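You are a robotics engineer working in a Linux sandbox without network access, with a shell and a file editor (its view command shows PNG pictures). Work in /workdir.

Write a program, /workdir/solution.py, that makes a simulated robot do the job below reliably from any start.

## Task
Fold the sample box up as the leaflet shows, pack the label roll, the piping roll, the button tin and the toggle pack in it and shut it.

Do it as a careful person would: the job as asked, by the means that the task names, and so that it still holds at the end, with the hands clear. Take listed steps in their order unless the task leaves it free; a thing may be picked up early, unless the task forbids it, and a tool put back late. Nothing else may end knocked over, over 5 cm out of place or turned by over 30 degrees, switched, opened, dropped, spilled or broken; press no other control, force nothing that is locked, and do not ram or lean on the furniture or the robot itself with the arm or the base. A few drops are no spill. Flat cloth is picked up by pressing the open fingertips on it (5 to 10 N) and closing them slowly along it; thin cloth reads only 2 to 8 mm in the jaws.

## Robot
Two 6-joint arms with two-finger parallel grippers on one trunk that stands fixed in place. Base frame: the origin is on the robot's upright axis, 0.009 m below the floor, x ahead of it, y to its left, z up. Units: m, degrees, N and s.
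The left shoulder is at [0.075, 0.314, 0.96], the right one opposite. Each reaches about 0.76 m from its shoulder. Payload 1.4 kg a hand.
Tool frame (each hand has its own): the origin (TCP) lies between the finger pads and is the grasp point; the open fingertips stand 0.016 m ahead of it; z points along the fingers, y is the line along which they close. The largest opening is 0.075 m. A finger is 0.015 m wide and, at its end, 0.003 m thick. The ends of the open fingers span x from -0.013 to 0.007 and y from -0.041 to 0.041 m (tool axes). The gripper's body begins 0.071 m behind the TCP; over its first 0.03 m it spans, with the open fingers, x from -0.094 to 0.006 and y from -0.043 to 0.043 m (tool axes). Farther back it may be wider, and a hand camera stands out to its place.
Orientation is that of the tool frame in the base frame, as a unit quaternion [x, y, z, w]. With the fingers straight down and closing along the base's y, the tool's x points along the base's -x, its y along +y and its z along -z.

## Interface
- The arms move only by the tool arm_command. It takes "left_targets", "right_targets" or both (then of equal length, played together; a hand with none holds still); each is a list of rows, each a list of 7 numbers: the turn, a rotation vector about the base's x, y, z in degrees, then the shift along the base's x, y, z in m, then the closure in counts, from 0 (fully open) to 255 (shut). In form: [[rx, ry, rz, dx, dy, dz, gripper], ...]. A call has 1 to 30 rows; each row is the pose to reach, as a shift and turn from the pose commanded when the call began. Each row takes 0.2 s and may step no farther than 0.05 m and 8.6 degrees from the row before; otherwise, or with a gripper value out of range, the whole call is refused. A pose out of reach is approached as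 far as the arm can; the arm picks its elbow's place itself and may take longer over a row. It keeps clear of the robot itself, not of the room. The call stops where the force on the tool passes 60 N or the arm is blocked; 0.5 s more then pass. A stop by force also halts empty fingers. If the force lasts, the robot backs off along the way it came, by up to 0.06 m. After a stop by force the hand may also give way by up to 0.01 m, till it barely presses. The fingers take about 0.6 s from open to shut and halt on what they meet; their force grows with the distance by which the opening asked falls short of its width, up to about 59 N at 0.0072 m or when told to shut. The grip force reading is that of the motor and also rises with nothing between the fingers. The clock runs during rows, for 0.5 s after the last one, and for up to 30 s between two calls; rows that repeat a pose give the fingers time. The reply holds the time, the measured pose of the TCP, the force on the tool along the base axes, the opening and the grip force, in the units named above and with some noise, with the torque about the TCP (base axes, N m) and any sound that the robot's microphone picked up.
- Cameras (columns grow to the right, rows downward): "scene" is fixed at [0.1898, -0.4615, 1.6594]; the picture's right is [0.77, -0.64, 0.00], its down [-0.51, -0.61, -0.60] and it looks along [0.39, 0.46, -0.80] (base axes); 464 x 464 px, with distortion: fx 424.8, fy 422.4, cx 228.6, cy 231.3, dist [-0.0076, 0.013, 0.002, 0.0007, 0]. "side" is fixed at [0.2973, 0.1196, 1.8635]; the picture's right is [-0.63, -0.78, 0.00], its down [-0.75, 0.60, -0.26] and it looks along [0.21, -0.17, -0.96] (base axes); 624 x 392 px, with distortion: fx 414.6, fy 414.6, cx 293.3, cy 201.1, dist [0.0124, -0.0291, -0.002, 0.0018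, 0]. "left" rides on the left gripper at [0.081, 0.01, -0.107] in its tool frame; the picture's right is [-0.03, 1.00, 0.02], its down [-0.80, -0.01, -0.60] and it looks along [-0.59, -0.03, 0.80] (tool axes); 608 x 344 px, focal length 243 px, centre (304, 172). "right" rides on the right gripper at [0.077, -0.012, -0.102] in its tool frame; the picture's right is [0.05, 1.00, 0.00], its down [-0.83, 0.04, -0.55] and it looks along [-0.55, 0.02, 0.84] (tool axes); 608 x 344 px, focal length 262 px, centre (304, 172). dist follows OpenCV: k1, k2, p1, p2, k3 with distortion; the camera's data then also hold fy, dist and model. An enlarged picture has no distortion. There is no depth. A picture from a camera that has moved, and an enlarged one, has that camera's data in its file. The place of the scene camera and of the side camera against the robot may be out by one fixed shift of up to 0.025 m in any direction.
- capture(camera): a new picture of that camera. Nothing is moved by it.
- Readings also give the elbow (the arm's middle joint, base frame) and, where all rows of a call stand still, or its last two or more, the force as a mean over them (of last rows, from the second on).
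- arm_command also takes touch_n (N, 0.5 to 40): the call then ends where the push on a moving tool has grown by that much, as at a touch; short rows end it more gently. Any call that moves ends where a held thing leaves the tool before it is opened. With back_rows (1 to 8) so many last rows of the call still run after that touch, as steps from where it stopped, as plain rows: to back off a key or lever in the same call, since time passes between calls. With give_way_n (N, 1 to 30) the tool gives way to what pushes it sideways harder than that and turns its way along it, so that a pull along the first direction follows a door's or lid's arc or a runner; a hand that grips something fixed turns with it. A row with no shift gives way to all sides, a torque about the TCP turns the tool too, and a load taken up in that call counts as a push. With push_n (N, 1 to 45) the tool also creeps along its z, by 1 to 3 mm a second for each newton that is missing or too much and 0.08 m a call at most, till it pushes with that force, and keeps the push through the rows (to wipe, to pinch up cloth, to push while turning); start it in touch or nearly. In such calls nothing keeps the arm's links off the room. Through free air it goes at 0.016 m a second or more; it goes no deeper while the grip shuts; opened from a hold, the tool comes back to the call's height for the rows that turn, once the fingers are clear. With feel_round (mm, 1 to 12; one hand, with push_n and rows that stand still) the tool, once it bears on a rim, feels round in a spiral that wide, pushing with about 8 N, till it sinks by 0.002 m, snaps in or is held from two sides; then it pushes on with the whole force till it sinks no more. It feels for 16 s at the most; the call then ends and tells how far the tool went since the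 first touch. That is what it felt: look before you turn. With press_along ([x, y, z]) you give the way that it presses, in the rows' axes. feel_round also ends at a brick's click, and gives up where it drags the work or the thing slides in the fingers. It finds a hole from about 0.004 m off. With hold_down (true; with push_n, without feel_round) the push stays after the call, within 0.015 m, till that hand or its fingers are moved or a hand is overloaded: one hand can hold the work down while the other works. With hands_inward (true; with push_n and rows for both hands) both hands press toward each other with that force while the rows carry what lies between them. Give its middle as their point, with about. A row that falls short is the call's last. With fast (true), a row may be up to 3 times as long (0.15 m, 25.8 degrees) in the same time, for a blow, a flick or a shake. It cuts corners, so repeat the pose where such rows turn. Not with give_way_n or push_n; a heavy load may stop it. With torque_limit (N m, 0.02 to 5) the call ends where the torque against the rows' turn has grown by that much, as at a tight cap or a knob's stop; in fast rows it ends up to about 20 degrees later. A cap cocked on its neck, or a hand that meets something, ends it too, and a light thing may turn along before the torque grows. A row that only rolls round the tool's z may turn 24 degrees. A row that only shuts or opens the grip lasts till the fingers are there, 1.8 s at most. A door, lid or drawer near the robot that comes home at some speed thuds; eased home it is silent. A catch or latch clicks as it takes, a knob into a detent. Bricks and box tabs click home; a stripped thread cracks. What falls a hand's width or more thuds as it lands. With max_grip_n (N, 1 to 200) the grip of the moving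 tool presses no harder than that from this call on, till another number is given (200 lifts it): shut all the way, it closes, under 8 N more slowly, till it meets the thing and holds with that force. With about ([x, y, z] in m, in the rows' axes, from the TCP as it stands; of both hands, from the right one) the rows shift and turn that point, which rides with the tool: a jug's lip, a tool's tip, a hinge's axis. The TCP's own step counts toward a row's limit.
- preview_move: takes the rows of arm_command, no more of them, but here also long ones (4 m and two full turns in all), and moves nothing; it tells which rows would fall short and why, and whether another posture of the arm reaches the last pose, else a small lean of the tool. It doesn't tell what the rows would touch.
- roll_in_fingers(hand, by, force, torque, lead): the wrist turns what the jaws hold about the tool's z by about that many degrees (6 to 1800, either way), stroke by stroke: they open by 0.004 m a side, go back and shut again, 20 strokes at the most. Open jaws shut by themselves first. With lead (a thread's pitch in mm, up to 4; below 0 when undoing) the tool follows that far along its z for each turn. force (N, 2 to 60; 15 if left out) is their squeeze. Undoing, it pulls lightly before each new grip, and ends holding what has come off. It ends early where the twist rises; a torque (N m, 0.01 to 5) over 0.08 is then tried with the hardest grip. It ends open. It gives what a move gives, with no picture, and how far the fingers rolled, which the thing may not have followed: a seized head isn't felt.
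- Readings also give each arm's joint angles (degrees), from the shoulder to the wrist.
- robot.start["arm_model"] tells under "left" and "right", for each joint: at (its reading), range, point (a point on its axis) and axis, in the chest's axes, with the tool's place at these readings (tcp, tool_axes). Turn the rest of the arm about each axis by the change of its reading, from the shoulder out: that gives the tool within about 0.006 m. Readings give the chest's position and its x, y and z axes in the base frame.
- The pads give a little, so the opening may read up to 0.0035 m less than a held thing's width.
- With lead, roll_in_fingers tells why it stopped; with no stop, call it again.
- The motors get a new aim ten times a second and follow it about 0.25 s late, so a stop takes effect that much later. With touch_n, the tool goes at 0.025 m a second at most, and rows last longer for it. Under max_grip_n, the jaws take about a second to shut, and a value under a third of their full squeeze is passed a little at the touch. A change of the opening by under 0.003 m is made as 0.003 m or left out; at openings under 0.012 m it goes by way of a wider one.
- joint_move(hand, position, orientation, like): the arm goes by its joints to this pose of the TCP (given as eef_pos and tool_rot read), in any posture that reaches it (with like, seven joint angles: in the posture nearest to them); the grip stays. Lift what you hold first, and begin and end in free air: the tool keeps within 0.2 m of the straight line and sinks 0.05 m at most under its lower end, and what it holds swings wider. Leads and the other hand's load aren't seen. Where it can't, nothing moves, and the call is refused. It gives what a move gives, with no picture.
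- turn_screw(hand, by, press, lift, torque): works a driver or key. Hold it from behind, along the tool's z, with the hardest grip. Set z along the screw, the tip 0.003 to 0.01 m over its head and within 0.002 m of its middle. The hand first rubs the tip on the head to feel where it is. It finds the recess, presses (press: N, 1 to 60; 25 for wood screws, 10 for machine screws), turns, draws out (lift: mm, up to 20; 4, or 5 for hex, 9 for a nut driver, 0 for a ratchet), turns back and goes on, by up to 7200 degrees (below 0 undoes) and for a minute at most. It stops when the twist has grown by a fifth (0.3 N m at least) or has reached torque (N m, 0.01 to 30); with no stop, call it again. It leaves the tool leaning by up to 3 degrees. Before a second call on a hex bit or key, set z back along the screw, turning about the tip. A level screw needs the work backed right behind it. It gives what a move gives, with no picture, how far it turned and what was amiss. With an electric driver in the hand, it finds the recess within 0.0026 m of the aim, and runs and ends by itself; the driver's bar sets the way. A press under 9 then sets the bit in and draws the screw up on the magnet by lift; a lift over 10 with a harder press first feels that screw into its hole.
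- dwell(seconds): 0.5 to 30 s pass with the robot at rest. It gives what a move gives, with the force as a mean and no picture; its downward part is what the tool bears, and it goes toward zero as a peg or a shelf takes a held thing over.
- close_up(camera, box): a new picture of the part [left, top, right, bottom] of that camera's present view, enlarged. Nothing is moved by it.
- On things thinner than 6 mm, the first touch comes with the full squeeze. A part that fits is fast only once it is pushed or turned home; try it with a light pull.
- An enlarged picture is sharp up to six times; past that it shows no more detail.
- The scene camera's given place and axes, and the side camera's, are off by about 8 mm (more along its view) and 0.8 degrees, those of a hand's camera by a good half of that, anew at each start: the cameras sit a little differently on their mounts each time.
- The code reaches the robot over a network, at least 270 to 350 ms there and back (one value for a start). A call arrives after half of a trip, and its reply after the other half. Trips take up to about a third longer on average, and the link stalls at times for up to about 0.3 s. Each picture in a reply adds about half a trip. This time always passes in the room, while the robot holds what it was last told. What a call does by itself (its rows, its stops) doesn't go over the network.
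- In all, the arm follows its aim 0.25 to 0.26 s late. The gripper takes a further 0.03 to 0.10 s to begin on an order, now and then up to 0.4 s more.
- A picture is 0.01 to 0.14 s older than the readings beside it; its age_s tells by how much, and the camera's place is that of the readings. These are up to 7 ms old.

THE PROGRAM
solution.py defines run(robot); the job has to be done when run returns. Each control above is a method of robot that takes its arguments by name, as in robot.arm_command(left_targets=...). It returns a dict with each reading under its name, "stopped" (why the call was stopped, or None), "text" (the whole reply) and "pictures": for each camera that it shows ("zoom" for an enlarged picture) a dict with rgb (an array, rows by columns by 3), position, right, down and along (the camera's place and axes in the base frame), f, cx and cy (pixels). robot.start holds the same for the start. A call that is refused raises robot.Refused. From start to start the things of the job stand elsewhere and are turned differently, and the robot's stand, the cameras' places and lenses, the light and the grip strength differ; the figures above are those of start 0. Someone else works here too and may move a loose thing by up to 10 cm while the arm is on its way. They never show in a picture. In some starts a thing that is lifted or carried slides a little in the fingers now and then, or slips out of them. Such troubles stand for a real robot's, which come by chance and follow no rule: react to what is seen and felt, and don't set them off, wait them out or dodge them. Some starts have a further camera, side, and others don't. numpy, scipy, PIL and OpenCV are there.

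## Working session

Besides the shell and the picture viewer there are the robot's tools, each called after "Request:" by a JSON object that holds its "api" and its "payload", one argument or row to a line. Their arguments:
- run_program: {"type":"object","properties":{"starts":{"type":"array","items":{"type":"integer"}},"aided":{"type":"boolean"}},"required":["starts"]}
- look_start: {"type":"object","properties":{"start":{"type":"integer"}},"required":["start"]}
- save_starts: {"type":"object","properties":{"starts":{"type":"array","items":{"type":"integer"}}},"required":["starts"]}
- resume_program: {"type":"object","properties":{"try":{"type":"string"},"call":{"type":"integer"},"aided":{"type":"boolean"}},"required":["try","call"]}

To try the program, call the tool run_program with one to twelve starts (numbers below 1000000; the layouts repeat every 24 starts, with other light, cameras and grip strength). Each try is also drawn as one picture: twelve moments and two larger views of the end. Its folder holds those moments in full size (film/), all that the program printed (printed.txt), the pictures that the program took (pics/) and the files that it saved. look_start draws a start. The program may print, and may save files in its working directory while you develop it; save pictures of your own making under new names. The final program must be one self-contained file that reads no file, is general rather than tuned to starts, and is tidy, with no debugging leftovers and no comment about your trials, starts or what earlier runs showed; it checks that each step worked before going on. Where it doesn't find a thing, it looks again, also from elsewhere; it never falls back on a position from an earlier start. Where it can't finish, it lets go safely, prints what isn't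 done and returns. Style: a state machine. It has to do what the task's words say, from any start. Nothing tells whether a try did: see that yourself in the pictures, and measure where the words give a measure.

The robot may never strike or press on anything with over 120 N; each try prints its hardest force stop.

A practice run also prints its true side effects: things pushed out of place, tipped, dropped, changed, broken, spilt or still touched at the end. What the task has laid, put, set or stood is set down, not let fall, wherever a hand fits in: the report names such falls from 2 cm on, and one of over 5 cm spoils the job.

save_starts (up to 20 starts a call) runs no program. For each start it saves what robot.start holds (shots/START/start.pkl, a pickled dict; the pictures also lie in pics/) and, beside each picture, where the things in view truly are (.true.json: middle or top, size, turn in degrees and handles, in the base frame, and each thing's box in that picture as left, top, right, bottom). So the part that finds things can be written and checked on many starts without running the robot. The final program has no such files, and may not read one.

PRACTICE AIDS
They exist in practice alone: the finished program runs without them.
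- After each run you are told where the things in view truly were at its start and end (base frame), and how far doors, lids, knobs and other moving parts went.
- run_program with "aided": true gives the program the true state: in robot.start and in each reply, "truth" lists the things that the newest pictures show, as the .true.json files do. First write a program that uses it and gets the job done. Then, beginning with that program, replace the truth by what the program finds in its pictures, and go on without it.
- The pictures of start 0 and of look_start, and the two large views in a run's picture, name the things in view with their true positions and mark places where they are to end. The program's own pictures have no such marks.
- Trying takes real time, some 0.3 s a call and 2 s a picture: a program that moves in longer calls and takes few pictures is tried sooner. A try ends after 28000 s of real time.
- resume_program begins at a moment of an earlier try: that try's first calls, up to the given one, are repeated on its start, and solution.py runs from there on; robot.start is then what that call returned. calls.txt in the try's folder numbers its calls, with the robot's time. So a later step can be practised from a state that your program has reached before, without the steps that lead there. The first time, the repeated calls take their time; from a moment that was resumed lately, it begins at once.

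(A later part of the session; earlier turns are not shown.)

```bash
cd /workdir && cat src/c_things.py && cat src/e_bench.py
```

```text
# ------------------------------------------------------------------------------ the table's things

THINGS = ("label roll", "piping roll", "button tin", "toggle pack")
THING_HEIGHT, THING_RADIUS, TABLE_HALF_WIDTH = 20, 35, 615
TABLE_TOP, CARD = vec([1, 1, 1], [0.75, 0.56, 0.4])  # colours against the table's
Sighting = namedtuple("Sighting", "likeness place yaw")


def grid(centre, reach, cell):
    steps = [cell * np.arange(-(side // cell), side // cell + 1) for side in reach]
    return np.stack(np.meshgrid(*steps, indexing="ij"), -1) + vec(*centre)


def turned(places, yaw):
    x, y = np.moveaxis(places, -1, 0)
    return np.stack([x * cos(yaw) - y * sin(yaw), x * sin(yaw) + y * cos(yaw)], -1)


def outside_box(places, half):
    """How far places lie outside a box round the origin; negative inside."""
    over = abs(places) - half
    return norm(np.maximum(over, 0), axis=-1) + np.minimum(over.max(-1), 0)


def plan(belief, view, places, height):
    """The view's colours at a grid of places this high over the table; NaN where it does not show them."""
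    points = apply(inv(belief.camera(view)), np.insert(places, 2, belief.table + height, -1))
    pixels = view.pixels(points).astype(np.float32)
    black = view.dark & (view.colour[..., 1] < 1.2 * view.colour[..., 0])
    parts = cv2.connectedComponents(black.astype(np.uint8))[1]
    gripper = cv2.dilate(np.isin(parts, parts[-3][parts[-3] > 0]).astype(np.uint8), np.ones((7, 7)))
    colours = cv2.remap(view.colour, pixels[..., 0], pixels[..., 1], cv2.INTER_LINEAR)
    colours[~view.shows(pixels) | (points[..., 2] < 20) | (sample(gripper, pixels, 0) > 0)] = np.nan
    return colours


def looks_of(thing, step):
    """The ways that a thing may look: its yaw, how much narrower a grip has left it, and how bright it is."""
    if thing == "toggle pack":
        return product(range(0, 360, step), [1], [1])
    shapes = [(0, 1), *((yaw, 0.62) for yaw in range(0, 180, step + 15) if "roll" in thing)]
    return [(*shape, light) for shape in shapes for light in ((0.8, 0.93, 1.06) if thing == "label roll" else (1,))]


def portrait(thing, places, foot, ground, narrowed, light):
    """A thing's colours at the level of its top, and which of the places belong to it or lie close round it.

    Its long side lies along x; its foot shows shifted against its top.
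    """
    def beyond(at):
        return outside_box(at, (30, 20.5)) if thing == "toggle pack" else norm(at / (1, narrowed), axis=-1) - 25.5

    rim, white = beyond(places), (0.9, 0.88, 0.94)
    wall = np.min([beyond(places - part * foot) for part in np.linspace(0, 1, 6)], 0)
    layers = {
        "label roll": [(wall, (0.72, 0.71, 0.7)), (rim, (0.9, 0.86, 0.89)), (rim + 14.5, (0.8, 0.66, 0.58)),
                       (rim + 18, (0.94, 0.9, 0.98))],
        "piping roll": [(wall, (0.6, 0.3, 0.18)), (rim, (0.9, 0.48, 0.29)), (rim + 18.5, white)],
        "button tin": [(wall, (0.55, 0.55, 0.55)), (rim, white), (rim + 2, (0.47, 0.58, 0.92))],
        "toggle pack": [(wall, (0.2, 0.33, 0.27)), (outside_box(places + (0, 14), (23, 3.5)), (0.65, 0.72, 0.72)),
                        (outside_box(places - (0, 5), (27, 12.5)), white)],
    }[thing]
    colours = np.interp(wall, [0, 12], [0.72, 0.88])[..., None] * ground
    for outside, colour in layers:
        colours += np.clip(0.5 - outside / 3, 0, 1)[..., None] * (light * vec(*colour) - colours)
    return colours, wall < 10


def tones(colours):
    return np.sqrt(colours) @ vec([0.3, 2, 0], [0.3, -2, -2], [0.3, 0, 2])


def best_match(belief, view, thing, places, allowed, ground, foot=ZERO[:2]):
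    """The place of the grid at which the view looks most like the thing."""
    cell = places[1, 0, 0] - places[0, 0, 0]
    seen = tones(np.nan_to_num(plan(belief, view, places, THING_HEIGHT), nan=0.8)).astype(np.float32)
    sightings = []
    for yaw, *look in looks_of(thing, round(3 * cell ** 2)):
        colours, mask = portrait(thing, turned(grid((0, 0), (48, 48), cell), -yaw), turned(foot, -yaw), ground, *look)
        weights, drawn = mask / mask.sum(), tones(colours) - tones(colours[mask]).mean(0)
        common = sum(cv2.filter2D(seen[..., tone], -1, drawn[..., tone] * weights) for tone in range(3))
        spread = cv2.filter2D((seen ** 2).sum(2), -1, weights) - (cv2.filter2D(seen, -1, weights) ** 2).sum(2)
        likeness = allowed * 2 * common / (spread + (drawn[mask] ** 2).sum(1).mean())
        best = np.unravel_index(likeness.argmax(), likeness.shape)
        sightings.append(Sighting(likeness[best], places[best], yaw))
    return max(sightings, key=lambda sighting: sighting.likeness)


def sight(belief, views, thing, places, allowed=lambda places: True, grounds=(TABLE_TOP,)):
    """Seeks the thing over a coarse grid in each view and on each ground, then closely round the best places."""
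    near, sightings = grid((0, 0), (80, 80), 1), []
    rough = [(best_match(belief, view, thing, places, allowed(places), ground), view, ground)
             for view, ground in product(views, grounds)]
    for (_, place, _), view, ground in sorted(rough, key=lambda found: found[0].likeness)[-3:]:
        camera = belief.camera(view)[:3, 3]
        foot = (camera[:2] - place) * THING_HEIGHT / (camera[2] - belief.table)
        close = (norm(near, axis=-1) < 36) & allowed(place + near)
        sightings.append(best_match(belief, view, thing, place + near, close, ground, foot))
    return max(sightings, key=lambda sighting: sighting.likeness)


def optimise(score, centre, spread, count=400, rounds=8):
    """A state that scores highly, found by drawing ever closer round the best ones so far."""
    random = np.random.default_rng(0)
    states = centre + spread * random.uniform(-1, 1, (10 * count, len(centre)))
    for shrink in 0.25 * 0.6 ** np.arange(rounds):
        best = states[np.argsort(score(states))[-count // 10:]]
        states = np.r_[best, best.repeat(10, 0) + shrink * spread * random.normal(size=(count, len(centre)))]
    return best[-1]


def off_stand(stand, places):
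    return outside_box(turned(places - stand[..., :2], -stand[..., 2]) - (0, 200), (210, 200))


class Desk:
    """The table's edges and the leaflet's stand, as some views show them."""

    CELL = 5
    PLACES = grid((550, 0), (500, 850), CELL)

    def __init__(self, belief, views):
        def chart(feature, height):
            total = seen = 0
            for view in views:
                values = feature(np.log(plan(belief, view, self.PLACES, height)))
                rays = np.insert(self.PLACES, 2, belief.table, -1) - belief.camera(view)[:3, 3]
                weight = np.isfinite(values) * unit(rays)[..., 2] ** 4
                total, seen = total + weight * np.nan_to_num(values), seen + weight
            return cv2.blur(total / (seen + 1e-3), (3, 3))

        def brown(logs):
            return np.clip(logs @ vec(2, -1, -1) / 0.25 - 1, -1, 1)

        def pale_green(logs):
            return np.where(brown(logs) > 0, np.nan, np.clip((logs @ vec(-1, 2.3, -1) + 0.08) / 0.05, -1, 1))

        def changing(logs):
            slopes = np.concatenate(np.gradient(logs, axis=(0, 1)), -1)
            return np.where(brown(logs) > 0, np.nan, np.minimum(norm(slopes, axis=-1) / 0.06, 1))

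        self.table = self.find_table(chart(pale_green, 0), chart(changing, 0))
        blank = edge_points(panel_poses(belief.box, belief.mean[4:]), slice(None, None, 20))[:, :2]
        self.stand = self.find_stand({height: chart(brown, height) for height in (0, 45, 90)}, blank)

    def read(self, chart, states, places):
        """The chart's values at places that are given in the frame (x, y, yaw) of each state."""
        cells = (states[:, None, :2] + turned(places, states[:, 2:3]) - self.PLACES[0, 0]) / self.CELL
        return sample(chart, cells[..., ::-1])

    def find_stand(self, charts, blank):
        """The middle of the stand's front edge and its direction, from the two large pictures on the leaflet."""
        large, paper = [-130, -103, -76, 75, 97, 120], [-185, -165, -35, 0, 35, 160, 185]
        rows = (3, 45, large), (-1, 45, paper), (-1, 0, large), (-1, 90, large)

        def score(states):
            return sum(weight * self.read(charts[height], states, vec(*[(x, height / 2) for x in row])).mean(1)
                       for weight, height, row in rows) + np.minimum(0, off_stand(states[:, None], blank).min(1) / 30)

        spots = self.table[:2] + turned(vec(*[(x, 400) for x in range(-450, 451, 150)]), self.table[2])
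        found = vec(*[optimise(score, vec(*spot, self.table[2]), vec(160, 90, 35), 500) for spot in spots])
        return found[score(found).argmax()]

    def find_table(self, colour, change):
        """The middle of the table's front edge and its direction: the top is of one colour, which ends there."""
        def along_edges(chart, states, depths):
            ends = vec(*product(TABLE_HALF_WIDTH - depths, range(30, 300, 30)))
            places = np.r_[vec(*product(range(-570, 571, 30), depths)), ends, ends * [-1, 1]]
            return self.read(chart, states, places).mean(1)

        def score(states):
            depths = vec(8, 18, 30, 50)
            return (along_edges(colour, states, depths) - along_edges(colour, states, -depths)
                    + 2 * along_edges(change, states, vec(0)) - 2 * along_edges(change, states, depths + 8))

        return optimise(score, vec(230, 0, -90), vec(130, 250, 30))

    def depth(self, places):
        """How far places lie behind the table's front edge."""
        return turned(places - self.table[:2], -self.table[2])[..., 1]

    def support(self, places):
        """How far places lie within the table's edges."""
        return -outside_box(turned(places - self.table[:2], -self.table[2]) - (0, 400), (TABLE_HALF_WIDTH, 400))

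    def clearance(self, places):
        """How far places lie from the foot of the stand."""
        return off_stand(self.stand, places)


# ----------------------------------------------------------------------------------- handling things

# Where the box is best worked on: x, y, yaw.
LID_AWAY, LID_ASLANT, LID_LEFT, LID_NEAR = vec([410, 30, -90], [400, 0, -50], [390, -50, 0], [480, 20, 50])
WORK_CENTRE, WORK_WIDTH, WORK_DEPTH = vec(430, 30), 660, 480
LOOKOUTS = (300, 370, 185, 35, -12), (300, 370, 185, -35, -12), (330, 200, 230, -20, 10)
NEARBY = grid((0, 0), (150, 150), 3)
EASY, AJAR = 5, 40
LIGHT_GRIP = 7
EMPTY = 8  # the jaws hold no thing where they close further
ALIKE, FAINT = 0.53, 0.35  # the least likeness that tells a thing from the others, and from bare ground
# Where the right half of the flat blank's rim can be pushed: x, y and the bearing of the push.
RIM = ((132, -95, 180), (134, -45, 180), (134, 5, 180), (134, 55, 180), (132, 92, 180), (121, 200, 180),
       (114, 121.5, -90), (114, 155, 150), (101, 236, -110), (45, 290, -90), (0, 290, -90),
       (108, -127, 90), (48, -171.5, 90), (0, -169, 90))
BLANK_MIDDLE, BLANK_SPREAD = vec(0, 55), 130  # of its weight
Grasp = namedtuple("Grasp", "target tilt endwise")


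def backed(target, distance):
    return shifted(target, -distance * target.tool[:3, 2])


def approach(grip):
    """From where, above the box's walls, the fingers come straight down to a grip."""
    return backed(grip, (apply(grip.tool, TIP)[2] - 78) / grip.tool[2, 2])


def bears_out(seen, place):
    """Whether a sighting confirms that a thing is at a place, which takes less likeness than finding it anew."""
    return seen.likeness > FAINT and norm(seen.place - place) < 20


def drift(start, place, push):
    """The states through which the flat blank slides, 10 mm at a time, under a steady push at a place of it."""
    lever = turned(place - BLANK_MIDDLE, -push)[1]
    yaws = start[2] - np.degrees(10 * lever / (BLANK_SPREAD ** 2 + lever ** 2)) * np.arange(11)
    steps = turned(vec(10, 0) / (1 + (lever / BLANK_SPREAD) ** 2), yaws + push)
    places = np.cumsum(steps, 0) - turned(BLANK_MIDDLE, yaws)
    return np.c_[start[:2] + places - places[0], yaws]


class Bench:
    """Looks at the table, and moves the box and the things to where the hands can work on them."""

    def __init__(self, robot):
        self.belief = Belief()
        self.arms = Arms(robot, self.belief)
        self.desk, self.calibrated, self.moved_from = None, set(), []
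        self.things, self.taken_at, self.packed = {}, {}, {}

    def view(self, hand):
        view = self.arms.view(hand)
        if hand not in self.calibrated and self.arms.gap(hand) > 70:
            if self.belief.see_fingertips(view, self.arms.gap(hand)):
                self.calibrated.add(hand)
        return view

    def view_from(self, hand, x, y, height, heading, tilt, lean=0):
        """A view from a place that is given for the left hand, and mirrored for the right one."""
        side = SIDE[hand]
        self.arms.travel(hand, way(vec(x, side * y, self.belief.table + height),
                                   attitude(side * heading, tilt, side * lean), 0 if hand in self.calibrated else WIDE))
        return self.view(hand)

    def look_round(self):
        """Finds the box, the table's edges, the leaflet's stand and the things."""
        arms, belief, views, found = self.arms, self.belief, [], 0
        for hand in sorted(SIDE, key=lambda hand: -SIDE[hand] * arms.read(hand)[1, 3]):
            arms.park(hand)
        for hand in SIDE:
            for spot in ((290, 130, 190, -15, -8), (400, 150, 110, -30, 20, -30), (370, 80, 110, 0, 25, 25)):
                views.append(self.view_from(hand, *spot))
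                found += found and belief.see_box(views[-1]) or belief.see_box(views[-1], search=True)
            for spot in ((410, 280, 170, -90, -15), (350, 200, 170, 65, -10), (270, 370, 185, 0, -12)):
                views.append(self.view_from(hand, *spot))
                found += found and belief.see_box(views[-1])
        if found < 6:
            self.belief = arms.belief = Belief()
            self.calibrated.clear()
            raise Trouble("the box is not to be seen")
        self.desk = Desk(belief, views)
        self.things = {thing: self.spot(thing, views) for thing in THINGS}

    def spot(self, thing, views):
        """Where the views show the thing, anywhere on the table but among what stands along its back."""
        seen = sight(self.belief, views, thing, grid((430, 0), (330, 660), 3),
                     lambda places: self.on_table(places) & (self.desk.depth(places) < WORK_DEPTH))
        if seen.likeness < ALIKE:
            raise Trouble(f"the {thing} is not to be seen")
        return seen

    def seek(self, hand, thing):
        """Looks for the thing on the hand's half of the table, and then on the other half."""
        for each in (hand, OTHER[hand]):
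            self.arms.park(OTHER[each], self.headroom())
            self.arms.park(each, self.headroom())
            with suppress(Trouble):
                return self.spot(thing, [self.view_from(each, *spot) for spot in LOOKOUTS])
< truncated lines 290-378 >
...  self.arms.park(OTHER[hand])
        self.visit(hand, target)

    def hold(self, hand, target):
        """Pins the box down with the fingertips."""
        self.visit_alone(hand, raised(target, 70))
        self.work({hand: [raised(target, 15), target._replace(push=-3 * Z)]}, step=12)
        self.arms.go({hand: [self.arms.here(hand, target.push)]})

    def take(self, hand, fold, grip, force=25):
        """Takes a raised panel by its faces, coming down along them."""
        self.visit(hand, approach(grip)._replace(gap=AJAR))
        self.work({hand: [grip._replace(gap=AJAR)]}, step=12)
        if not 1 < self.arms.jaws(hand, 0, force) < 7:
            self.belief.unsettle([fold], 25)
            raise Trouble(f"the {fold} is not between the fingers")

    def release(self, hand, grip):
        self.arms.jaws(hand, max(AJAR, self.arms.aim[hand].gap))
        self.visit(hand, raised(grip, 92 - apply(grip.tool, TIP)[2]))

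    def ease(self, hand, target, frames=np.eye(4)):
        """The hand's room at a way point: degrees to a joint's stop, or as much for 3 mm to an obstacle.

        A hand that presses down needs the table under both fingers, and is commanded nearer to the robot's body.
        One that presses hard is steady only near its shoulder, and while its wrist is hardly twisted.
        """
        tools, press = frames @ target.tool, max(0, -target.push[2])
        corners = HAND_CORNERS @ np.swapaxes(tools[..., :3, :3], -1, -2) + tools[..., None, :3, 3]
        places = corners[..., :2]
        free = np.min([self.desk.clearance(places), norm(places - SHOULDER[hand][:2], axis=-1) - 85,
                       outside_box(corners[..., ::2] - press * vec(1.5, 2.5), BODY) - BODY_MARGIN], (0, -1))
        if press:
            free = np.minimum(free, self.desk.support(places[..., :2, :]).min(-1))
        if press > 25:
            free = np.min([free, 75 - 1.5 * abs(joints_for(hand, tools)[..., 5]),
                           485 - norm(tools[..., :2, 3] - SHOULDER[hand][:2], axis=-1)], 0)
        return np.minimum(slack(hand, tools), free / 3)

    def ease_of(self, needs, boxes=None):
        """The least room on the way points, given in the box frame, of either hand and of both at once."""
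        boxes = self.belief.box if boxes is None else boxes
        rooms = [self.ease(hand, target, boxes) for hand in SIDE for target in needs.get(hand, ())]
        rooms += [space_between(*(boxes @ pair[hand].tool for hand in SIDE)) / 3 - 9 for pair in needs.get("both", ())]
        return np.min(rooms, 0)

    def apart(self, places, but=None):
        """How far places lie from the things on the table, but for one."""
        return np.min([np.full(places.shape[:-1], 100), *(norm(places - seen.place, axis=-1) - THING_RADIUS
                                                          for thing, seen in self.things.items() if thing != but)], 0)

    def crowding(self, states):
        """By how much the box, at each x, y and yaw, comes too near to other things or to the table's edge."""
        outline = edge_points(panel_poses(np.eye(4), self.belief.mean[4:]), slice(None, None, 10))[:, :2]
        places = states[..., None, :2] + turned(outline, states[..., 2:])
        free = np.min([self.desk.clearance(places), places[..., 0] - 90, self.apart(places)], (0, -1))
        footing = PANELS["floor"].outline[:, :2] * (1 if len(self.packed) == len(THINGS) else 0.2)
        support = self.desk.support(states[..., None, :2] + turned(footing, states[..., 2:])).min(-1)
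        return np.maximum(0, 25 - free) + np.maximum(0, 30 - support)

    def boxes_at(self, states):
        return flat_pose(states[..., 0], states[..., 1], self.belief.mean[2], states[..., 2])

    def bring(self, needs, usual):
        """Moves the box, unless the hands can reach these way points where it is. Tells whether they can."""
        def comfort(states):
            return np.minimum(self.ease_of(needs, self.boxes_at(states)), 14) - self.crowding(states) / 2

        goal = optimise(lambda states: comfort(states) - norm((states - usual) / [60, 60, 20], axis=-1),
                        usual, vec(110, 150, 40), 150)
        now = self.belief.mean[Belief.PLANAR]
        if comfort(now) > min(EASY, comfort(goal) - 3) and abs(wrap(now[2] - goal[2])) < 35:
            return True
        stuck = sum(norm(now - state) < 10 for state in self.moved_from) > 1
        if stuck and self.ease_of(needs) > 0:
            return True
        self.moved_from.append(now)
        if self.raised_sides():
            self.carry(self.route(now, goal))
        else:
            self.shove(lambda states: comfort(states) - norm((states - goal) / [10, 10, 4], axis=-1))
        return False

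    def route(self, start, goal):
        """The states through which the box gets to the goal, swerving round what is in its way."""
        parts = np.linspace(0, 1, 17)[:, None]

        def routes(swerves, end):
            return start + parts * (end - start) + swerves[..., None, :] * np.sqrt(4 * parts * (1 - parts))

        def merit(states):
            astray = np.maximum(0, norm(states[..., :2] - WORK_CENTRE, axis=-1) - 100)
            efforts = norm(np.diff(states, axis=-2), axis=-1) * (1 + (astray[..., 1:] + astray[..., :-1]) / 20)
            return -self.crowding(states).sum(-1) - efforts.sum(-1) / 10

        turn = wrap(goal[2] - start[2])
        ends = [vec(*goal[:2], start[2] + by) for by in (turn - 360, turn, turn + 360) if abs(by) < 220]
        return max((routes(optimise(lambda swerves: merit(routes(swerves, end)), ZERO, vec(100, 150, 20), 30), end)
                    for end in ends), key=merit)

    def raised_sides(self):
        return [flank for flank in FLANK if self.belief.angle(flank + " side") > 55]

    def carry(self, route):
        """Slides the box as far along the route as one grip on a raised side allows."""
        arms, belief, boxes, sides = self.arms, self.belief, self.boxes_at(route), self.raised_sides()
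        if belief.angle("back wall") < 10:
            grips = product(SIDE, [vec(88 * FLANK[side], 0, 22) for side in sides], (-90, 90), (-12, 0, 12, 25, 34))
        else:
            grips = product(["right"], [vec(87 * FLANK[side], -40, 28) for side in sides], [90], (0, 12, 25))
        options = []
        for hand, place, heading, tilt in grips:
            grip = way(place, attitude(heading, tilt))
            room = np.minimum(self.ease(hand, grip, boxes), self.ease(hand, raised(grip, 70), boxes) + 3)
            room = np.minimum.accumulate(np.minimum(room, self.ease(hand, approach(grip), boxes[0]) + 3))
            count = np.count_nonzero(room > EASY)
            if count == len(route) or count and norm(route[count - 1] - route[0]) > 10:
                options.append(((tilt < 30, count, room[count - 1] - abs(tilt) / 3), count, hand, grip))
        if not options:
            raise Trouble("the box cannot be moved")
        _, count, hand, grip = max(options, key=lambda option: option[0])

        arms.park(OTHER[hand])
        self.take(hand, "right side" if grip.tool[0, 3] > 0 else "left side", grip)
        belief.mean[Belief.PLANAR] = route[count - 1]
        belief.loosen(8, 4)
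        for side in sides:
            belief.expect(side + " side", belief.angle(side + " side"), 2)
        arms.go({hand: [framed(box, grip)._replace(push=-Z) for box in boxes[1:count]]}, step=15)
        self.release(hand, grip)

    def shove(self, merit):
        """Pushes the flat blank by its rim, the shut fingertips on the table, as far as one push does any good."""
        belief, options = self.belief, []
        for (x, y, push), sense, hand, tilt in product(RIM, (1, -1), SIDE, (-10, 5, 20, 35)):
            place, push = vec(sense * x, y, -HALF_CARD), 90 + sense * (push - 90)
            route = drift(belief.mean[Belief.PLANAR], place[:2], push)
            boxes, onward = self.boxes_at(route), vec(cos(push), sin(push), 0)
            heading = bearing(*(apply(belief.box, place) - SHOULDER[hand])[:2]) - belief.mean[3]
            touch = way(place - 3 * onward, attitude(heading, tilt), 0, 2 * onward - 3 * Z)
            start = shifted(touch, -12 * onward)
            room = np.minimum(self.ease(hand, touch, boxes), self.ease(hand, raised(start, 70), boxes) + 3)
            count = np.count_nonzero(np.minimum.accumulate(room) > 3)
            if count > 2 and self.arms.reaches(hand, framed(belief.box, raised(start, 70))):
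                merits = merit(route[2:count]) - abs(tilt) / 30
                options.append((merits.max(), hand, start, touch, route[:3 + merits.argmax()]))
        if not options:
            raise Trouble("the blank cannot be moved")
        _, hand, start, touch, route = max(options, key=lambda option: option[0])

        self.hold(hand, start._replace(push=-3 * Z))
        belief.mean[Belief.PLANAR] = route[-1]
        belief.loosen(12, 5)
        self.arms.go({hand: [framed(box, touch) for box in self.boxes_at(route)]}, step=6)
        self.visit(hand, raised(start, 70))

    def grasp_for(self, hand, thing, liked_tilt=4):
        """How the hand best takes the thing. It takes the oblong pack endwise only where it has to."""
        _, place, yaw = self.things[thing]
        straight, oblong, options = bearing(*place - SHOULDER[hand][:2]), thing == "toggle pack", []
        headings = yaw + np.arange(0, 360, 90) if oblong else straight + np.arange(-90, 91, 30)
        for heading, tilt in product(headings, range(-24, 41, 8)):
            target = way(vec(*place, self.belief.table + 5), attitude(heading, tilt), WIDE)
            fingers = apply(target.tool, vec([-10, -42, 10], [-10, 42, 10]))[:, :2]
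            room = min(self.ease(hand, target), 14, self.apart(fingers, thing).min())
            if room > -20 and self.arms.reaches(hand, target) and self.arms.reaches(hand, backed(target, 55)):
                endwise = oblong and abs(sin(heading - yaw)) > 0.5
                merit = room - abs(tilt - liked_tilt) / 3 - abs(wrap(heading - straight)) / 40 - 20 * endwise
                options.append((merit, Grasp(target, tilt, endwise)))
        if not options:
            raise Trouble(f"the {hand} hand does not get to the {thing}")
        return max(options, key=lambda option: option[0])[1]

    def find(self, hand, thing):
        """Takes the hand right above the thing, wherever that has got to."""
        for _ in range(4):
            known = self.things[thing].place
            self.arms.travel(hand, backed(self.grasp_for(hand, thing).target, 55), 55)
            seen = sight(self.belief, [self.view(hand)], thing, known + NEARBY, self.on_table, (TABLE_TOP, CARD))
            if bears_out(seen, known):
                self.things[thing] = seen
                return
            self.things[thing] = seen if seen.likeness > ALIKE else self.seek(hand, thing)
            self.arms.park(OTHER[hand], self.headroom())
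        raise Trouble(f"the {thing} is not where it was seen")

    def pick(self, hand, thing, liked_tilt=4):
        """Shuts the jaws lightly on the thing, the fingertips rising off the table as they do, and gives the grasp."""
        arms = self.arms
        arms.park(OTHER[hand])
        self.find(hand, thing)
        grasp = self.grasp_for(hand, thing, liked_tilt)
        arms.go({hand: [raised(grasp.target, 28), raised(grasp.target, 3)]}, step=10)
        arms.go({hand: [raised(grasp.target, -1)]})
        arms.jaws(hand, 0, LIGHT_GRIP)
        for _ in range(3):
            arms.go({hand: [raised(arms.here(hand), 2)]})
            if EMPTY < arms.jaws(hand, 0, LIGHT_GRIP) < (66 if grasp.endwise else 57):
                self.taken_at[hand] = grasp.target._replace(gap=None)
                return grasp
        raise Trouble(f"the {thing} is not between the fingers")

    def check_grip(self, hand, thing):
        if self.arms.gap(hand) < EMPTY:
            place = apply(self.belief.true_pose(hand, self.arms.stopped_at[hand]), TIP)[:2]
            self.things[thing] = self.things[thing]._replace(place=place)
            raise Trouble(f"the {thing} slipped out of the fingers")

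    def convey(self, hand, thing, target):
        """Carries the thing low over the table to a way point."""
        self.arms.stopped_at = {hand: self.arms.read(hand)}
        self.arms.travel(hand, target, 36, 20)
        self.check_grip(hand, thing)

    def put(self, hand, thing, path):
        """Sets the thing down at the end of the path."""
        arms = self.arms
        self.convey(hand, thing, path[0])
        arms.go({hand: [*path[1:], path[-1]._replace(push=-2 * Z)]}, step=10)
        self.check_grip(hand, thing)
        del self.taken_at[hand]
        self.things[thing] = Sighting(1, apply(path[-1].tool, TIP)[:2], bearing(*path[-1].tool[:2, 0]))
        arms.jaws(hand, 62 if "roll" in thing else arms.gap(hand) + 11)
        arms.go({hand: [arms.here(hand), raised(arms.here(hand), 55)]}, step=15)

    def parking_merit(self, hand, thing, places, tilts):
        """How well places suit the thing: out of the box's way, on the table, apart from the rest and in reach."""
        headings = bearing(*(places - SHOULDER[hand][:2]).T)
        frames = flat_pose(*places.T, self.belief.table + 5, headings)
        room = np.min([self.ease(hand, way(ZERO, attitude(0, tilt)), frames) for tilt in tilts], 0)
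        apart = self.apart(places, thing)
        return np.minimum(0, [2 * (room - 12), self.desk.support(places) - 50, (apart - 65) / 2, 520 - places[..., 0],
                              (SIDE[hand] * (places[..., 1] - WORK_CENTRE[1]) - WORK_WIDTH / 2) / 3]).sum(0)

    def parking_place(self, hand, thing, grasp):
        """Where the thing is best put with this grasp; one held endwise goes where any grasp will reach it."""
        start, tilts = self.things[thing].place, (-8 if grasp.endwise else 4, grasp.tilt)
        return optimise(lambda places: self.parking_merit(hand, thing, places, tilts)
                        - norm(places - start, axis=-1) / 50, vec(380, 400 * SIDE[hand]), vec(170, 150), 100)

    def misplaced(self, hand, thing):
        """Whether the thing lies in the box's way or hard to reach."""
        grasp = self.grasp_for(hand, thing)
        places = vec(self.things[thing].place, self.parking_place(hand, thing, grasp))
        now, then = self.parking_merit(hand, thing, places, (np.clip(grasp.tilt, -8, 16),))
        return now <= then - 12

    def put_aside(self, hand, thing, grasp):
        """Sets the thing down out of the box's way, and looks where it has come to lie."""
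        place = self.parking_place(hand, thing, grasp)
        target = way(vec(*place, self.belief.table + 5), attitude(bearing(*place - SHOULDER[hand][:2]), grasp.tilt))
        self.put(hand, thing, [raised(target, 30), target])
        seen = sight(self.belief, [self.view(hand)], thing, place + NEARBY)
        self.things[thing] = seen if seen.likeness > FAINT else self.seek(hand, thing)
```

```bash
cd /workdir && sed -n 96,192p src/e_bench.py
```

```text
            self.arms.park(OTHER[each], self.headroom())
            self.arms.park(each, self.headroom())
            with suppress(Trouble):
                return self.spot(thing, [self.view_from(each, *spot) for spot in LOOKOUTS])
        raise Trouble(f"the {thing} is not to be seen")

    def in_box_frame(self, places):
        return turned(places - self.belief.mean[:2], -self.belief.mean[3])

    def off_box(self, places):
        """How far places lie outside the box's walls; far, as long as it has none."""
        return outside_box(self.in_box_frame(places), (85, 70)) + 100 * (not self.raised_sides())

    def on_table(self, places):
        return np.min([self.desk.support(places), self.desk.clearance(places), self.off_box(places)], 0) > 10

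    def vacant(self, places):
        """Whether places in the box have room for a thing."""
        gaps = [norm(self.in_box_frame(places) - taken, axis=-1) / 2 for taken in self.packed.values()]
        return np.min([-self.off_box(places), *gaps], 0) > 14

    def headroom(self):
        """How high over the table the fingertips pass everything."""
        return 215 if self.belief.angle("back wall") > 10 else 90

    def look(self, hand):
        """Finds the box from where the hand is, trusting less and less that it is as it was."""
        view, belief = self.view(hand), self.belief
        belief.unsettle([flank + " side" for flank in FLANK], 4)
        if belief.see_box(view):
            return
        for shift, turn, search in ((8, 3, False), (40, 12, True)):
            belief.unsettle(FOLDS, 5)
            belief.loosen(shift, turn)
            if belief.see_box(view, search):
                return
        raise Trouble("the box is not where it was")

    def find_box(self):
        """Looks for the box from high up, with either hand."""
        self.belief.loosen(15, 6)
        self.belief.unsettle(FOLDS, 5)
        found = False
        for hand in SIDE:
            view = self.view_from(hand, 270, 160, 215, -25, -8)
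            found = self.belief.see_box(view) or self.belief.see_box(view, search=True) or found
            self.arms.park(hand)
            if not found:
                self.belief.loosen(50, 20)
        if not found:
            raise Trouble("the box is not to be seen")

    def let_go(self):
        """Puts back a thing that is held, and draws both hands off the work, as far as they are able to."""
        arms, mishaps = self.arms, (Trouble, self.arms.robot.Refused)
        for hand in SIDE:
            with suppress(*mishaps):
                arms.go({hand: [arms.here(hand)]})
        for hand in sorted(SIDE, key=lambda hand: -arms.read(hand)[2, 3]):
            with suppress(*mishaps):
                if hand in self.taken_at and arms.gap(hand) > EMPTY:
                    arms.travel(hand, raised(self.taken_at[hand], 30), 65)
                    arms.go({hand: [self.taken_at[hand]]}, step=10)
                self.taken_at.pop(hand, None)
                here = arms.here(hand)
                if self.tip(hand)[2] < 150:
                    arms.jaws(hand, min(WIDE, arms.gap(hand) + 30 * (arms.gap(hand) > 1)))
                    with suppress(Trouble):
                        arms.go({hand: [backed(here, 65)]}, step=15)
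                arms.park(hand, self.headroom())

    def on_box(self, paths):
        return {hand: [framed(self.belief.box, target) for target in path] for hand, path in paths.items()}

    def work(self, paths, **options):
        """Goes through way points that are given in the box frame."""
        self.arms.go(self.on_box(paths), **options)

    def tip(self, hand, point=TIP):
        """Where the fingertips are in the box frame."""
        return apply(inv(self.belief.box) @ self.arms.here(hand).tool, point)

    def visit(self, hand, target):
        """Takes the hand to a way point in the box frame and looks from there."""
        for _ in range(3):
            self.arms.travel(hand, framed(self.belief.box, target))
            self.look(hand)
            if norm(change_between(self.arms.here(hand).tool, self.belief.box @ target.tool)) < 25:
                return
        raise Trouble(f"the {hand} hand does not get to the box")

    def visit_alone(self, hand, target):
        self.arms.park(OTHER[hand])
        self.visit(hand, target)

    def hold(self, hand, target):
        """Pins the box down with the fingertips."""
```

```bash
cd /workdir && cat src/d_motion.py; cat src/z_exp.py; cat src/z_dev.py
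```

```text
# ------------------------------------------------------------------------------------------ moving

Way = namedtuple("Way", "tool gap push point")
Way.__doc__ = "A true pose of the tool, its opening (None: as it is) and the force that a point of it exerts."
FLEX = vec(0.1, 0.135, 0.11, 0, 0, 0)  # how much each link bends unseen, as a part of what its joint gives
MOST_LEAD = 12.5  # by which a joint's command may lie beyond the joint


def way(place, axes, gap=None, push=ZERO, point=TIP):
    """The way point that puts a point of the tool at a place."""
    return Way(pose(place - axes @ point, axes), gap, push, point)


def framed(frame, target):
    return target._replace(tool=frame @ target.tool, push=frame[:3, :3] @ target.push)


def shifted(target, shift):
    return target._replace(tool=pose(shift) @ target.tool, push=ZERO)


def raised(target, height):
    return shifted(target, height * Z)


def giving(hand, joints, target):
    """How far each joint gives under the way point's force."""
    angles = np.degrees(levers(hand, joints, target.point) @ target.push / JOINT_STIFFNESS)
    return angles / max(1, abs(angles).max() / MOST_LEAD)


class Arms:
    """Moves the soft arms along true poses, allowing for joint friction and for the forces wanted."""

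    def __init__(self, robot, belief):
        self.robot, self.belief = robot, belief
        self.reply = robot.start
        self.command = {hand: self.read(hand) for hand in SIDE}
        self.aim = {hand: Way(self.read(hand), WIDE, ZERO, TIP) for hand in SIDE}
        self.heard, self.stopped_at = "", {}

    def call(self, control, **arguments):
        reply = getattr(self.robot, control)(**arguments)
        self.heard += "".join(line for line in reply["text"].splitlines() if "heard" in line)
        if "left_eef_pos" in reply:
            self.reply = reply
        return reply

    def read(self, hand):
        axes = Rotation.from_quat(self.reply[hand + "_tool_rot"]).as_matrix()
        return pose(1000 * vec(*self.reply[hand + "_eef_pos"]), axes)

    def gap(self, hand):
        return 1000 * self.reply[hand + "_finger_gap"]

    def unbent(self, hand):
        """What the hand would read where it is, if its load did not bend the links."""
        joints = joints_for(hand, self.read(hand))
        return chain(hand, joints - FLEX * giving(hand, joints, self.aim[hand]))[0]

    def here(self, hand, push=ZERO):
        """The way point at which the hand is now."""
        return Way(self.belief.true_pose(hand, self.unbent(hand)), None, push, self.aim[hand].point)

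    def view(self, hand):
        return View(hand, self.call("capture", camera=hand)["pictures"][hand], self.read(hand))

    def wait(self, seconds):
        self.call("dwell", seconds=seconds)

    def jaws(self, hand, gap, force=200):
        """Opens or shuts the jaws on the spot and gives the opening that they come to."""
        self.aim[hand] = self.aim[hand]._replace(gap=gap)
        self.play([{hand: (self.command[hand], gap)}], max_grip_n=force)
        return self.gap(hand)

    def go(self, paths, step=25, turn=5, rest=1, **options):
        """Takes each hand through its way points; two hands keep time with each other."""
        aims = {hand: [self.aim[hand]] for hand in paths}
        for targets in zip(*paths.values()):
            legs = {}
            for hand, target in zip(paths, targets):
                start = aims[hand][-1]
                tool = self.belief.reading_for(hand, target.tool)
                legs[hand] = start, target._replace(tool=tool, gap=start.gap if target.gap is None else target.gap)
            count = max(max(strides(start.tool, end.tool, step, turn), int(norm(end.push - start.push) / 2.5))
                        for start, end in legs.values())
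            for (hand, (start, end)), part in product(legs.items(), np.arange(1, count + 1) / count):
                aims[hand].append(Way(blend(start.tool, end.tool, part), start.gap + part * (end.gap - start.gap),
                                      start.push + part * (end.push - start.push), end.point))
        commands = [self.commands_for(hand, path[1:]) for hand, path in aims.items()]
        rows = [dict(zip(aims, row)) for row in zip(*commands)]
        self.aim.update({hand: path[-1] for hand, path in aims.items()})
        self.play(rows + rows[-1:] * rest, **options)

    def follow(self, paths, limit):
        """Goes through way points against a load, of up to limit, that it learns from how the hands lag."""
        for targets in zip(*paths.values()):
            pushed = {}
            for hand, target in zip(paths, targets):
                aim, read = self.aim[hand], self.unbent(hand)
                arms = levers(hand, joints_for(hand, read), aim.point)
                give = 1000 * arms.T @ (arms / JOINT_STIFFNESS[:, None])
                push = aim.push + 0.7 * np.linalg.solve(give, apply(aim.tool, aim.point) - apply(read, aim.point))
                pushed[hand] = [target._replace(push=push * limit / max(limit, norm(push)))]
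            self.go(pushed, step=6)

    def commands_for(self, hand, aims):
        """The commands under which the joints come to these aims against their friction and the load."""
        commands, last, sense = [], joints_for(hand, self.read(hand)), np.zeros(6)
        least = min(0, slack(hand, self.aim[hand].tool), slack(hand, self.read(hand))) - 2
        for aim in aims:
            if slack(hand, aim.tool) < least:
                raise Trouble(f"the {hand} hand cannot reach its work")
            joints = joints_for(hand, aim.tool)
            load = giving(hand, joints, aim)
            joints += FLEX * load
            moved = abs(joints - last) > 0.1
            sense[moved], last[moved] = np.sign(joints - last)[moved], joints[moved]
            friction = vec(0.3, 0.3, 0.62, 0.5, 0.55, 0.5)
            friction += abs(weight_torques(hand, joints)) * vec(0, 0.11, 0, 0.4, 0, 0)
            lead = sense * friction + load - vec(0, 0.17, 0.13, 0, 0, 0)
            commands.append((chain(hand, np.clip(joints + lead, *JOINT_RANGE))[0], aim.gap))
        return commands

    def play(self, rows, **options):
        """Sends rows of commanded poses and openings, and takes them up again after a stop."""
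        stops = 0
        pressing = {hand: (self.command[hand], aim.gap) for hand, aim in self.aim.items() if aim.push.any()}
        while rows:
            rows = self.divided(rows, *((15, 3) if stops else (49, 7.5)))
            targets = {hand + "_targets": [self.row(hand, *row[hand]) for row in rows[:30]] for hand in rows[0]}
            reply = self.call("arm_command", **targets, **options)
            short = re.search(r"out of reach.*?row (\d+).*?short by ([\d.]+) m and ([\d.]+) degrees", reply["text"])
            if not reply["stopped"] and "out of reach" not in reply["text"]:
                self.command.update({hand: tool for hand, (tool, _) in rows[:30][-1].items()})
                rows = rows[30:]
                continue
            stops += 1
            self.stopped_at = {hand: self.read(hand) for hand in SIDE}
            for hand in SIDE:
                self.settle(hand)
            if stops > 3 or short and (float(short[2]) > 0.005 or float(short[3]) > 5):
                self.aim.update({hand: Way(self.read(hand), self.aim[hand].gap, ZERO, TIP) for hand in SIDE})
                raise Trouble("an arm could not follow its path")
            stopped_in = next((int(word) for word in str(reply["stopped"]).split() if word.isdigit()), 1)
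            rows = [{**pressing, **row} for row in rows[int(short[1]) if short else min(stopped_in, len(rows)) - 1:]]

    def divided(self, rows, step, turn):
        result, last = [], dict(self.command)
        for row in rows:
            count = max(strides(last[hand], tool, step, turn) for hand, (tool, _) in row.items())
            result += [{hand: (blend(last[hand], tool, part), gap) for hand, (tool, gap) in row.items()}
                       for part in np.arange(1, count + 1) / count]
            last = {hand: tool for hand, (tool, _) in row.items()}
        return result

    def row(self, hand, tool, gap):
        change = change_between(self.command[hand], tool)
        return np.r_[change[3:], change[:3] / 1000, 255 * np.clip(1 - gap / WIDE, 0, 1)].tolist()

    def settle(self, hand):
        """Makes the pose that the hand reads its commanded one."""
        tool = self.command[hand] = self.read(hand)
        with suppress(self.robot.Refused):
            self.call("joint_move", hand=hand, position=(tool[:3, 3] / 1000).tolist(),
                      orientation=Rotation.from_matrix(tool[:3, :3]).as_quat().tolist(),
                      like=self.reply[hand + "_joint angles"])

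    def reaches(self, hand, target):
        return slack(hand, self.belief.reading_for(hand, target.tool)) > -1

    def lifted(self, hand, target, height):
        """The way point raised by this much, or as far as the arm reaches."""
        higher = (raised(target, by) for by in np.arange(height, 0, -10))
        return next((each for each in higher if self.reaches(hand, each)), raised(target, 0))

    def travel(self, hand, target, height=75, step=40):
        """Goes to a way point with the fingertips at least this high over the table on the way."""
        if not self.aim[hand].push.any() and strides(self.read(hand), self.aim[hand].tool, 10, 3) > 1:
            self.settle(hand)
        start = self.here(hand)
        level = self.belief.table + height
        ends = [self.lifted(hand, end, level - apply(end.tool, TIP)[2]) for end in (start, target)]
        lowest = min(end.tool[2, 3] for end in ends)
        tools = [chain(hand, joints)[0] for joints in np.linspace(*[joints_for(hand, end.tool) for end in ends], 7)]
        swing = [self.lifted(hand, target._replace(tool=tool), lowest - tool[2, 3]) for tool in tools[1:]]
        self.go({hand: [start, ends[0], *swing, target]}, step=step, turn=7)

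    def park(self, hand, height=90):
        spot = way(vec(270, 370 * SIDE[hand], self.belief.table + 185), attitude(-12 * SIDE[hand], -3))
        if norm(change_between(self.here(hand).tool, spot.tool)) > 25:
            self.travel(hand, spot, height)


def exp(self):
    self.look_round()
    a,t=self.arms,'toggle pack';h='left' if self.things[t].place[1]>0 else 'right'
    def S():
        s='%.1f/%.0f'%(a.gap(h),a.reply[h+'_finger_force'])+'!'*('crack' in a.heard);a.heard='';return s
    a.park(OTHER[h])
    for i in range(20):
        if i%5==0:
            self.find(h,t);g=self.grasp_for(h,t).target;a.go({h:[raised(g,28),raised(g,3)]},step=10);g=g._replace(gap=None)
        if i%4<3:
            a.go({h:[raised(g,2)._replace(gap=WIDE)]},max_grip_n=200);a.jaws(h,0,8.2);o=['A'+S()]
        else:
            a.go({h:[raised(g,2)._replace(gap=56),raised(g,-4)._replace(push=-3*Z)]},max_grip_n=200)
            a.go({h:[a.here(h,-14*Z)]});a.jaws(h,0,14);o=['B'+S()]
        a.jaws(h,0,7);o+=[S()]
        a.jaws(h,56);print(*o,end=' | ')
        if '!' in ''.join(o)+S(): return
Job.exp=exp
import sys,pickle,time
from PIL import Image
np.set_printoptions(precision=1,suppress=True,linewidth=220)
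class D: q=0;n=0;truth={};seen={};last={};job=None;clock=0
def short(n): return ''.join(w[0] for w in n.split())
def note(r):
    D.seen={t['name'].replace('sample box ','').replace('lid flap','flap').replace('lid wing','wing'):t for t in r.get('truth',[])};D.truth.update(D.seen);D.clock=r.get('clock',D.clock)
def true_box():
    T=D.seen if 'sample box' in D.seen else D.truth
    if 'sample box' not in T: return None
    a=[(0,0)];b=[T['sample box']['centre'][:2]]
    for n in('left side','right side','front wall','back wall'):
        if n in T: a.append(PANELS[n].hinge[:2]);b.append(T[n]['pivot'][:2])
    a=np.array(a)@[1,1j];b=np.array(b)@[1,1j]*1000;k=np.sum((b-b.mean())*np.conj(a-a.mean()))+3000*np.exp(1j*np.radians(T['sample box']['yaw']));k/=abs(k);c=b.mean()-k*a.mean()
    return vec(c.real,c.imag,T['sample box']['centre'][2]*1000,np.degrees(np.angle(k)))
def changes():
    out=[]
    for n,t in sorted(D.seen.items()):
        if 'now' in t and abs(t['now']-D.last.get(n,0))>1.4: out.append('%s=%.0f'%(short(n),t['now']));D.last[n]=t['now']
    b=true_box()
    if b is not None:
        b=np.r_[b,D.truth['sample box'].get('tilt',0)]
        if abs(b-D.last.get('box',0)).max()>1.9: out.append('box%s'%np.round(b).astype(int));D.last['box']=b
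    return ' '.join(out)
def where():
    f=sys._getframe(2)
    while f and (not isinstance(f.f_locals.get('self'),Bench) or f.f_code.co_name=='work'): f=f.f_back
    return '%s:%d'%(f.f_code.co_name,f.f_lineno-f.f_code.co_firstlineno) if f else ''
_call=Arms.call
def call(self,control,**k):
    D.n+=1;r=_call(self,control,**k);note(r)
    if control=='capture':
        p=r['pictures'][k['camera']]
        pickle.dump(dict(p=p,hand=k['camera'],tool=self.read(k['camera']) if k['camera'] in SIDE else None,gap={h:self.gap(h) for h in SIDE},truth=D.truth,box=true_box(),mean=self.belief.mean,cov=self.belief.cov),open('%03d.pkl'%D.n,'wb'));Image.fromarray(p['rgb']).save('%03d.png'%D.n);return r
    ex=[l[:170] for l in r['text'].split('\n') if not l.startswith(('left_','right_','chest','clock','left joints','right joints','stops so far','stopped'))]
    hs=[]
    for h in SIDE:
        if h+'_targets' in k:
            B=self.belief.box;pt=self.aim[h].point.copy();pt[1]=np.sign(pt[1])*self.gap(h)/2;p=apply(inv(B)@self.here(h).tool,pt)
            if where()[:9]=='tip_front' and pt[1]>5: hs.append(str(np.round(apply(inv(B)@self.here(h).tool,pt*[1,-1,1])).astype(int)))
            if p[2]<100: hs.append('%s%s g%.0f/%.0f'%(h[0],np.round(p).astype(int),self.gap(h),r[h+'_finger_force'])+(' F%s'%np.round(B[:3,:3].T@self.aim[h].push).astype(int) if norm(self.aim[h].push)>.5 else ''))
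    print(D.n,where(),*hs,'|',changes(),*([str(r['stopped']).replace('stopped in ','').replace('the held thing ','')[:70]] if r['stopped'] else []),*ex,file=D.log)
    return r
Arms.call=call
_refine=OutlineFit.refine
def refine(self,s):
    r=_refine(self,s);D.q=max(D.q,r[0]);return r
OutlineFit.refine=refine
_see=Belief.see_box
def see(self,view,search=False):
    D.q=0;t=time.process_time();tip=lambda:apply(inv(self.box)@self.true_pose(view.hand,view.tool),TIP);a=tip();ok=_see(self,view,search);b=true_box()
    e=['%s%+.0f'%(short(n),self.angle(n)-D.seen[n]['now']) for n in FOLDS if n in D.seen and abs(self.angle(n)-D.seen[n]['now'])>2.5]
    if b is None: e=['%s=%.0f'%(short(n),self.angle(n)) for n in FOLDS if abs(self.angle(n)-D.last.get(n,0))>2];D.last.update({n:self.angle(n) for n in FOLDS if abs(self.angle(n)-D.last.get(n,0))>2})
    print(D.n,'SEE' if ok else 'MISS',view.hand[0],'search'*search,'q%.2f'%D.q,'moved',np.round(tip()-a).astype(int),'err' if b is not None else 'box',np.round(self.mean[:4] if b is None else wrap(self.mean[:4]-b)).astype(int),*e,file=D.log);return ok
Belief.see_box=see
_tips=Belief.see_fingertips
def tips(self,view,gap):
    ok=_tips(self,view,gap);print(D.n,'TIPS',ok,self.mean[self.mount[view.hand]],file=D.log);return ok
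Belief.see_fingertips=tips
_sight=sight
def sight(b,views,thing,*a):
    r=_sight(b,views,thing,*a);t=D.truth.get(thing);print(D.n,'SIGHT',thing,'%.2f'%r.likeness,r.place,'' if not t else r.place-1000*vec(*t['centre'][:2]),file=D.log);return r
_bring=Bench.bring
def bring(self,needs,usual):
    r=_bring(self,needs,usual);print(D.n,'BRING',r,self.belief.mean[[0,1,3]].round(),*[h[0]+str([int(self.ease(h,t,self.belief.box)) for t in ts]).replace(' ','') for h,ts in needs.items() if h in SIDE],'all %.0f'%self.ease_of(needs),'crowd %.0f'%self.crowding(self.belief.mean[[0,1,3]]),file=D.log);return r
Bench.bring=bring
_crease=Job.crease
def crease(self,hand,stance,furthest):
    f=stance[0];a=self.belief.angle(f);print(D.n,'STROKE',hand,*stance,'%.0f'%a,file=D.log);_crease(self,hand,stance,furthest)
    D.idle=0 if self.belief.angle(f)>max(a+2,8) else getattr(D,'idle',0)+1
    if D.idle>=CFG.get('idle',4): raise KeyError('no progress')
Job.crease=crease
def plain(o):
    if isinstance(o,(Job,Belief,Arms,Desk)): return ('obj',type(o).__name__,{k:plain(v) for k,v in o.__dict__.items() if k!='robot' and not(k=='belief' and isinstance(o,Arms))})
    if isinstance(o,(Way,Sighting)): return ('nt',type(o).__name__,list(o))
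    if type(o) is dict: return {k:plain(v) for k,v in o.items()}
    return o
def rich(o):
    if type(o) is tuple and len(o)==3 and type(o[0]) is str and o[0]=='obj': r=object.__new__(globals()[o[1]]);r.__dict__.update(rich(o[2]));return r
    if type(o) is tuple and len(o)==3 and type(o[0]) is str and o[0]=='nt': return globals()[o[1]](*o[2])
    if type(o) is dict: return {k:rich(v) for k,v in o.items()}
    return o
def run(robot):
    import traceback
    D.log=open('log.txt','w',1);cfg=dict(CFG);state=cfg.get('state','survey');job=Job(robot)
    if robot.start['clock']>0:
        j,state,D.n,D.truth,D.last=min((pickle.load(open('/workdir/runs/'+f,'rb')) for f in cfg['resume'].split()),key=lambda s:abs(rich(s[0]).arms.reply['clock']-robot.start['clock'])+1000*sum(norm(vec(*rich(s[0]).arms.reply[h+'_eef_pos'])-robot.start[h+'_eef_pos']) for h in SIDE if h+'_eef_pos' in robot.start));j=rich(j);job.arms.__dict__.update(j.__dict__.pop('arms').__dict__);job.__dict__.update(j.__dict__);job.arms.belief=job.belief;job.arms.reply=robot.start;state=cfg.get('state',state)
    note(robot.start);D.job=job;fails=0;count=Counter();upset=cfg.get('upset',False)
    for tick in range(cfg.get('ticks',150)):
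        pickle.dump((plain(job),state,D.n,D.truth,D.last),open('state%d'%D.n,'wb'));print('==',state,D.n,'t%.0f'%D.clock,file=D.log)
        count[state]+=1
        if state is None or state==cfg.get('until') or count[state]>{'shut':6,'raise_back':8,'pack':12}.get(state,40): break
        try:
            if upset: job.recover()
            upset=False;state=getattr(job,state)()
        except (Trouble,robot.Refused) as e:
            print('TROUBLE',e,file=D.log);fails+=1;upset=True
            if fails>cfg.get('fails',0): break
        except Exception: traceback.print_exc(file=D.log);break
    else: pickle.dump((plain(job),state,D.n,D.truth,D.last),open('state%d'%D.n,'wb'));print('== end',state,D.n,file=D.log)
    if state is None: job.let_go()
def snap(job,name,centre=ZERO):
    r=job.arms.robot;ims=[]
    for cam in('scene','side'):
        try: p=r.capture(camera=cam)['pictures'][cam]
        except Exception: continue
        d=apply(job.belief.box,centre)/1000-p['position'];u,v=[p['f']*(d@p[k])/(d@p['along'])+p[c] for k,c in(('right','cx'),('down','cy'))]
        ims.append(cv2.resize(r.close_up(camera=cam,box=[int(u-55),int(v-55),int(u+55),int(v+55)])['pictures']['zoom']['rgb'],(608,608)));D.n+=2
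    top=np.hstack((ims*2)[:2]);D.n+=2
    Image.fromarray(np.vstack([top,np.hstack([r.capture(camera=h)['pictures'][h]['rgb'] for h in SIDE])])).save(name+'.png')
```

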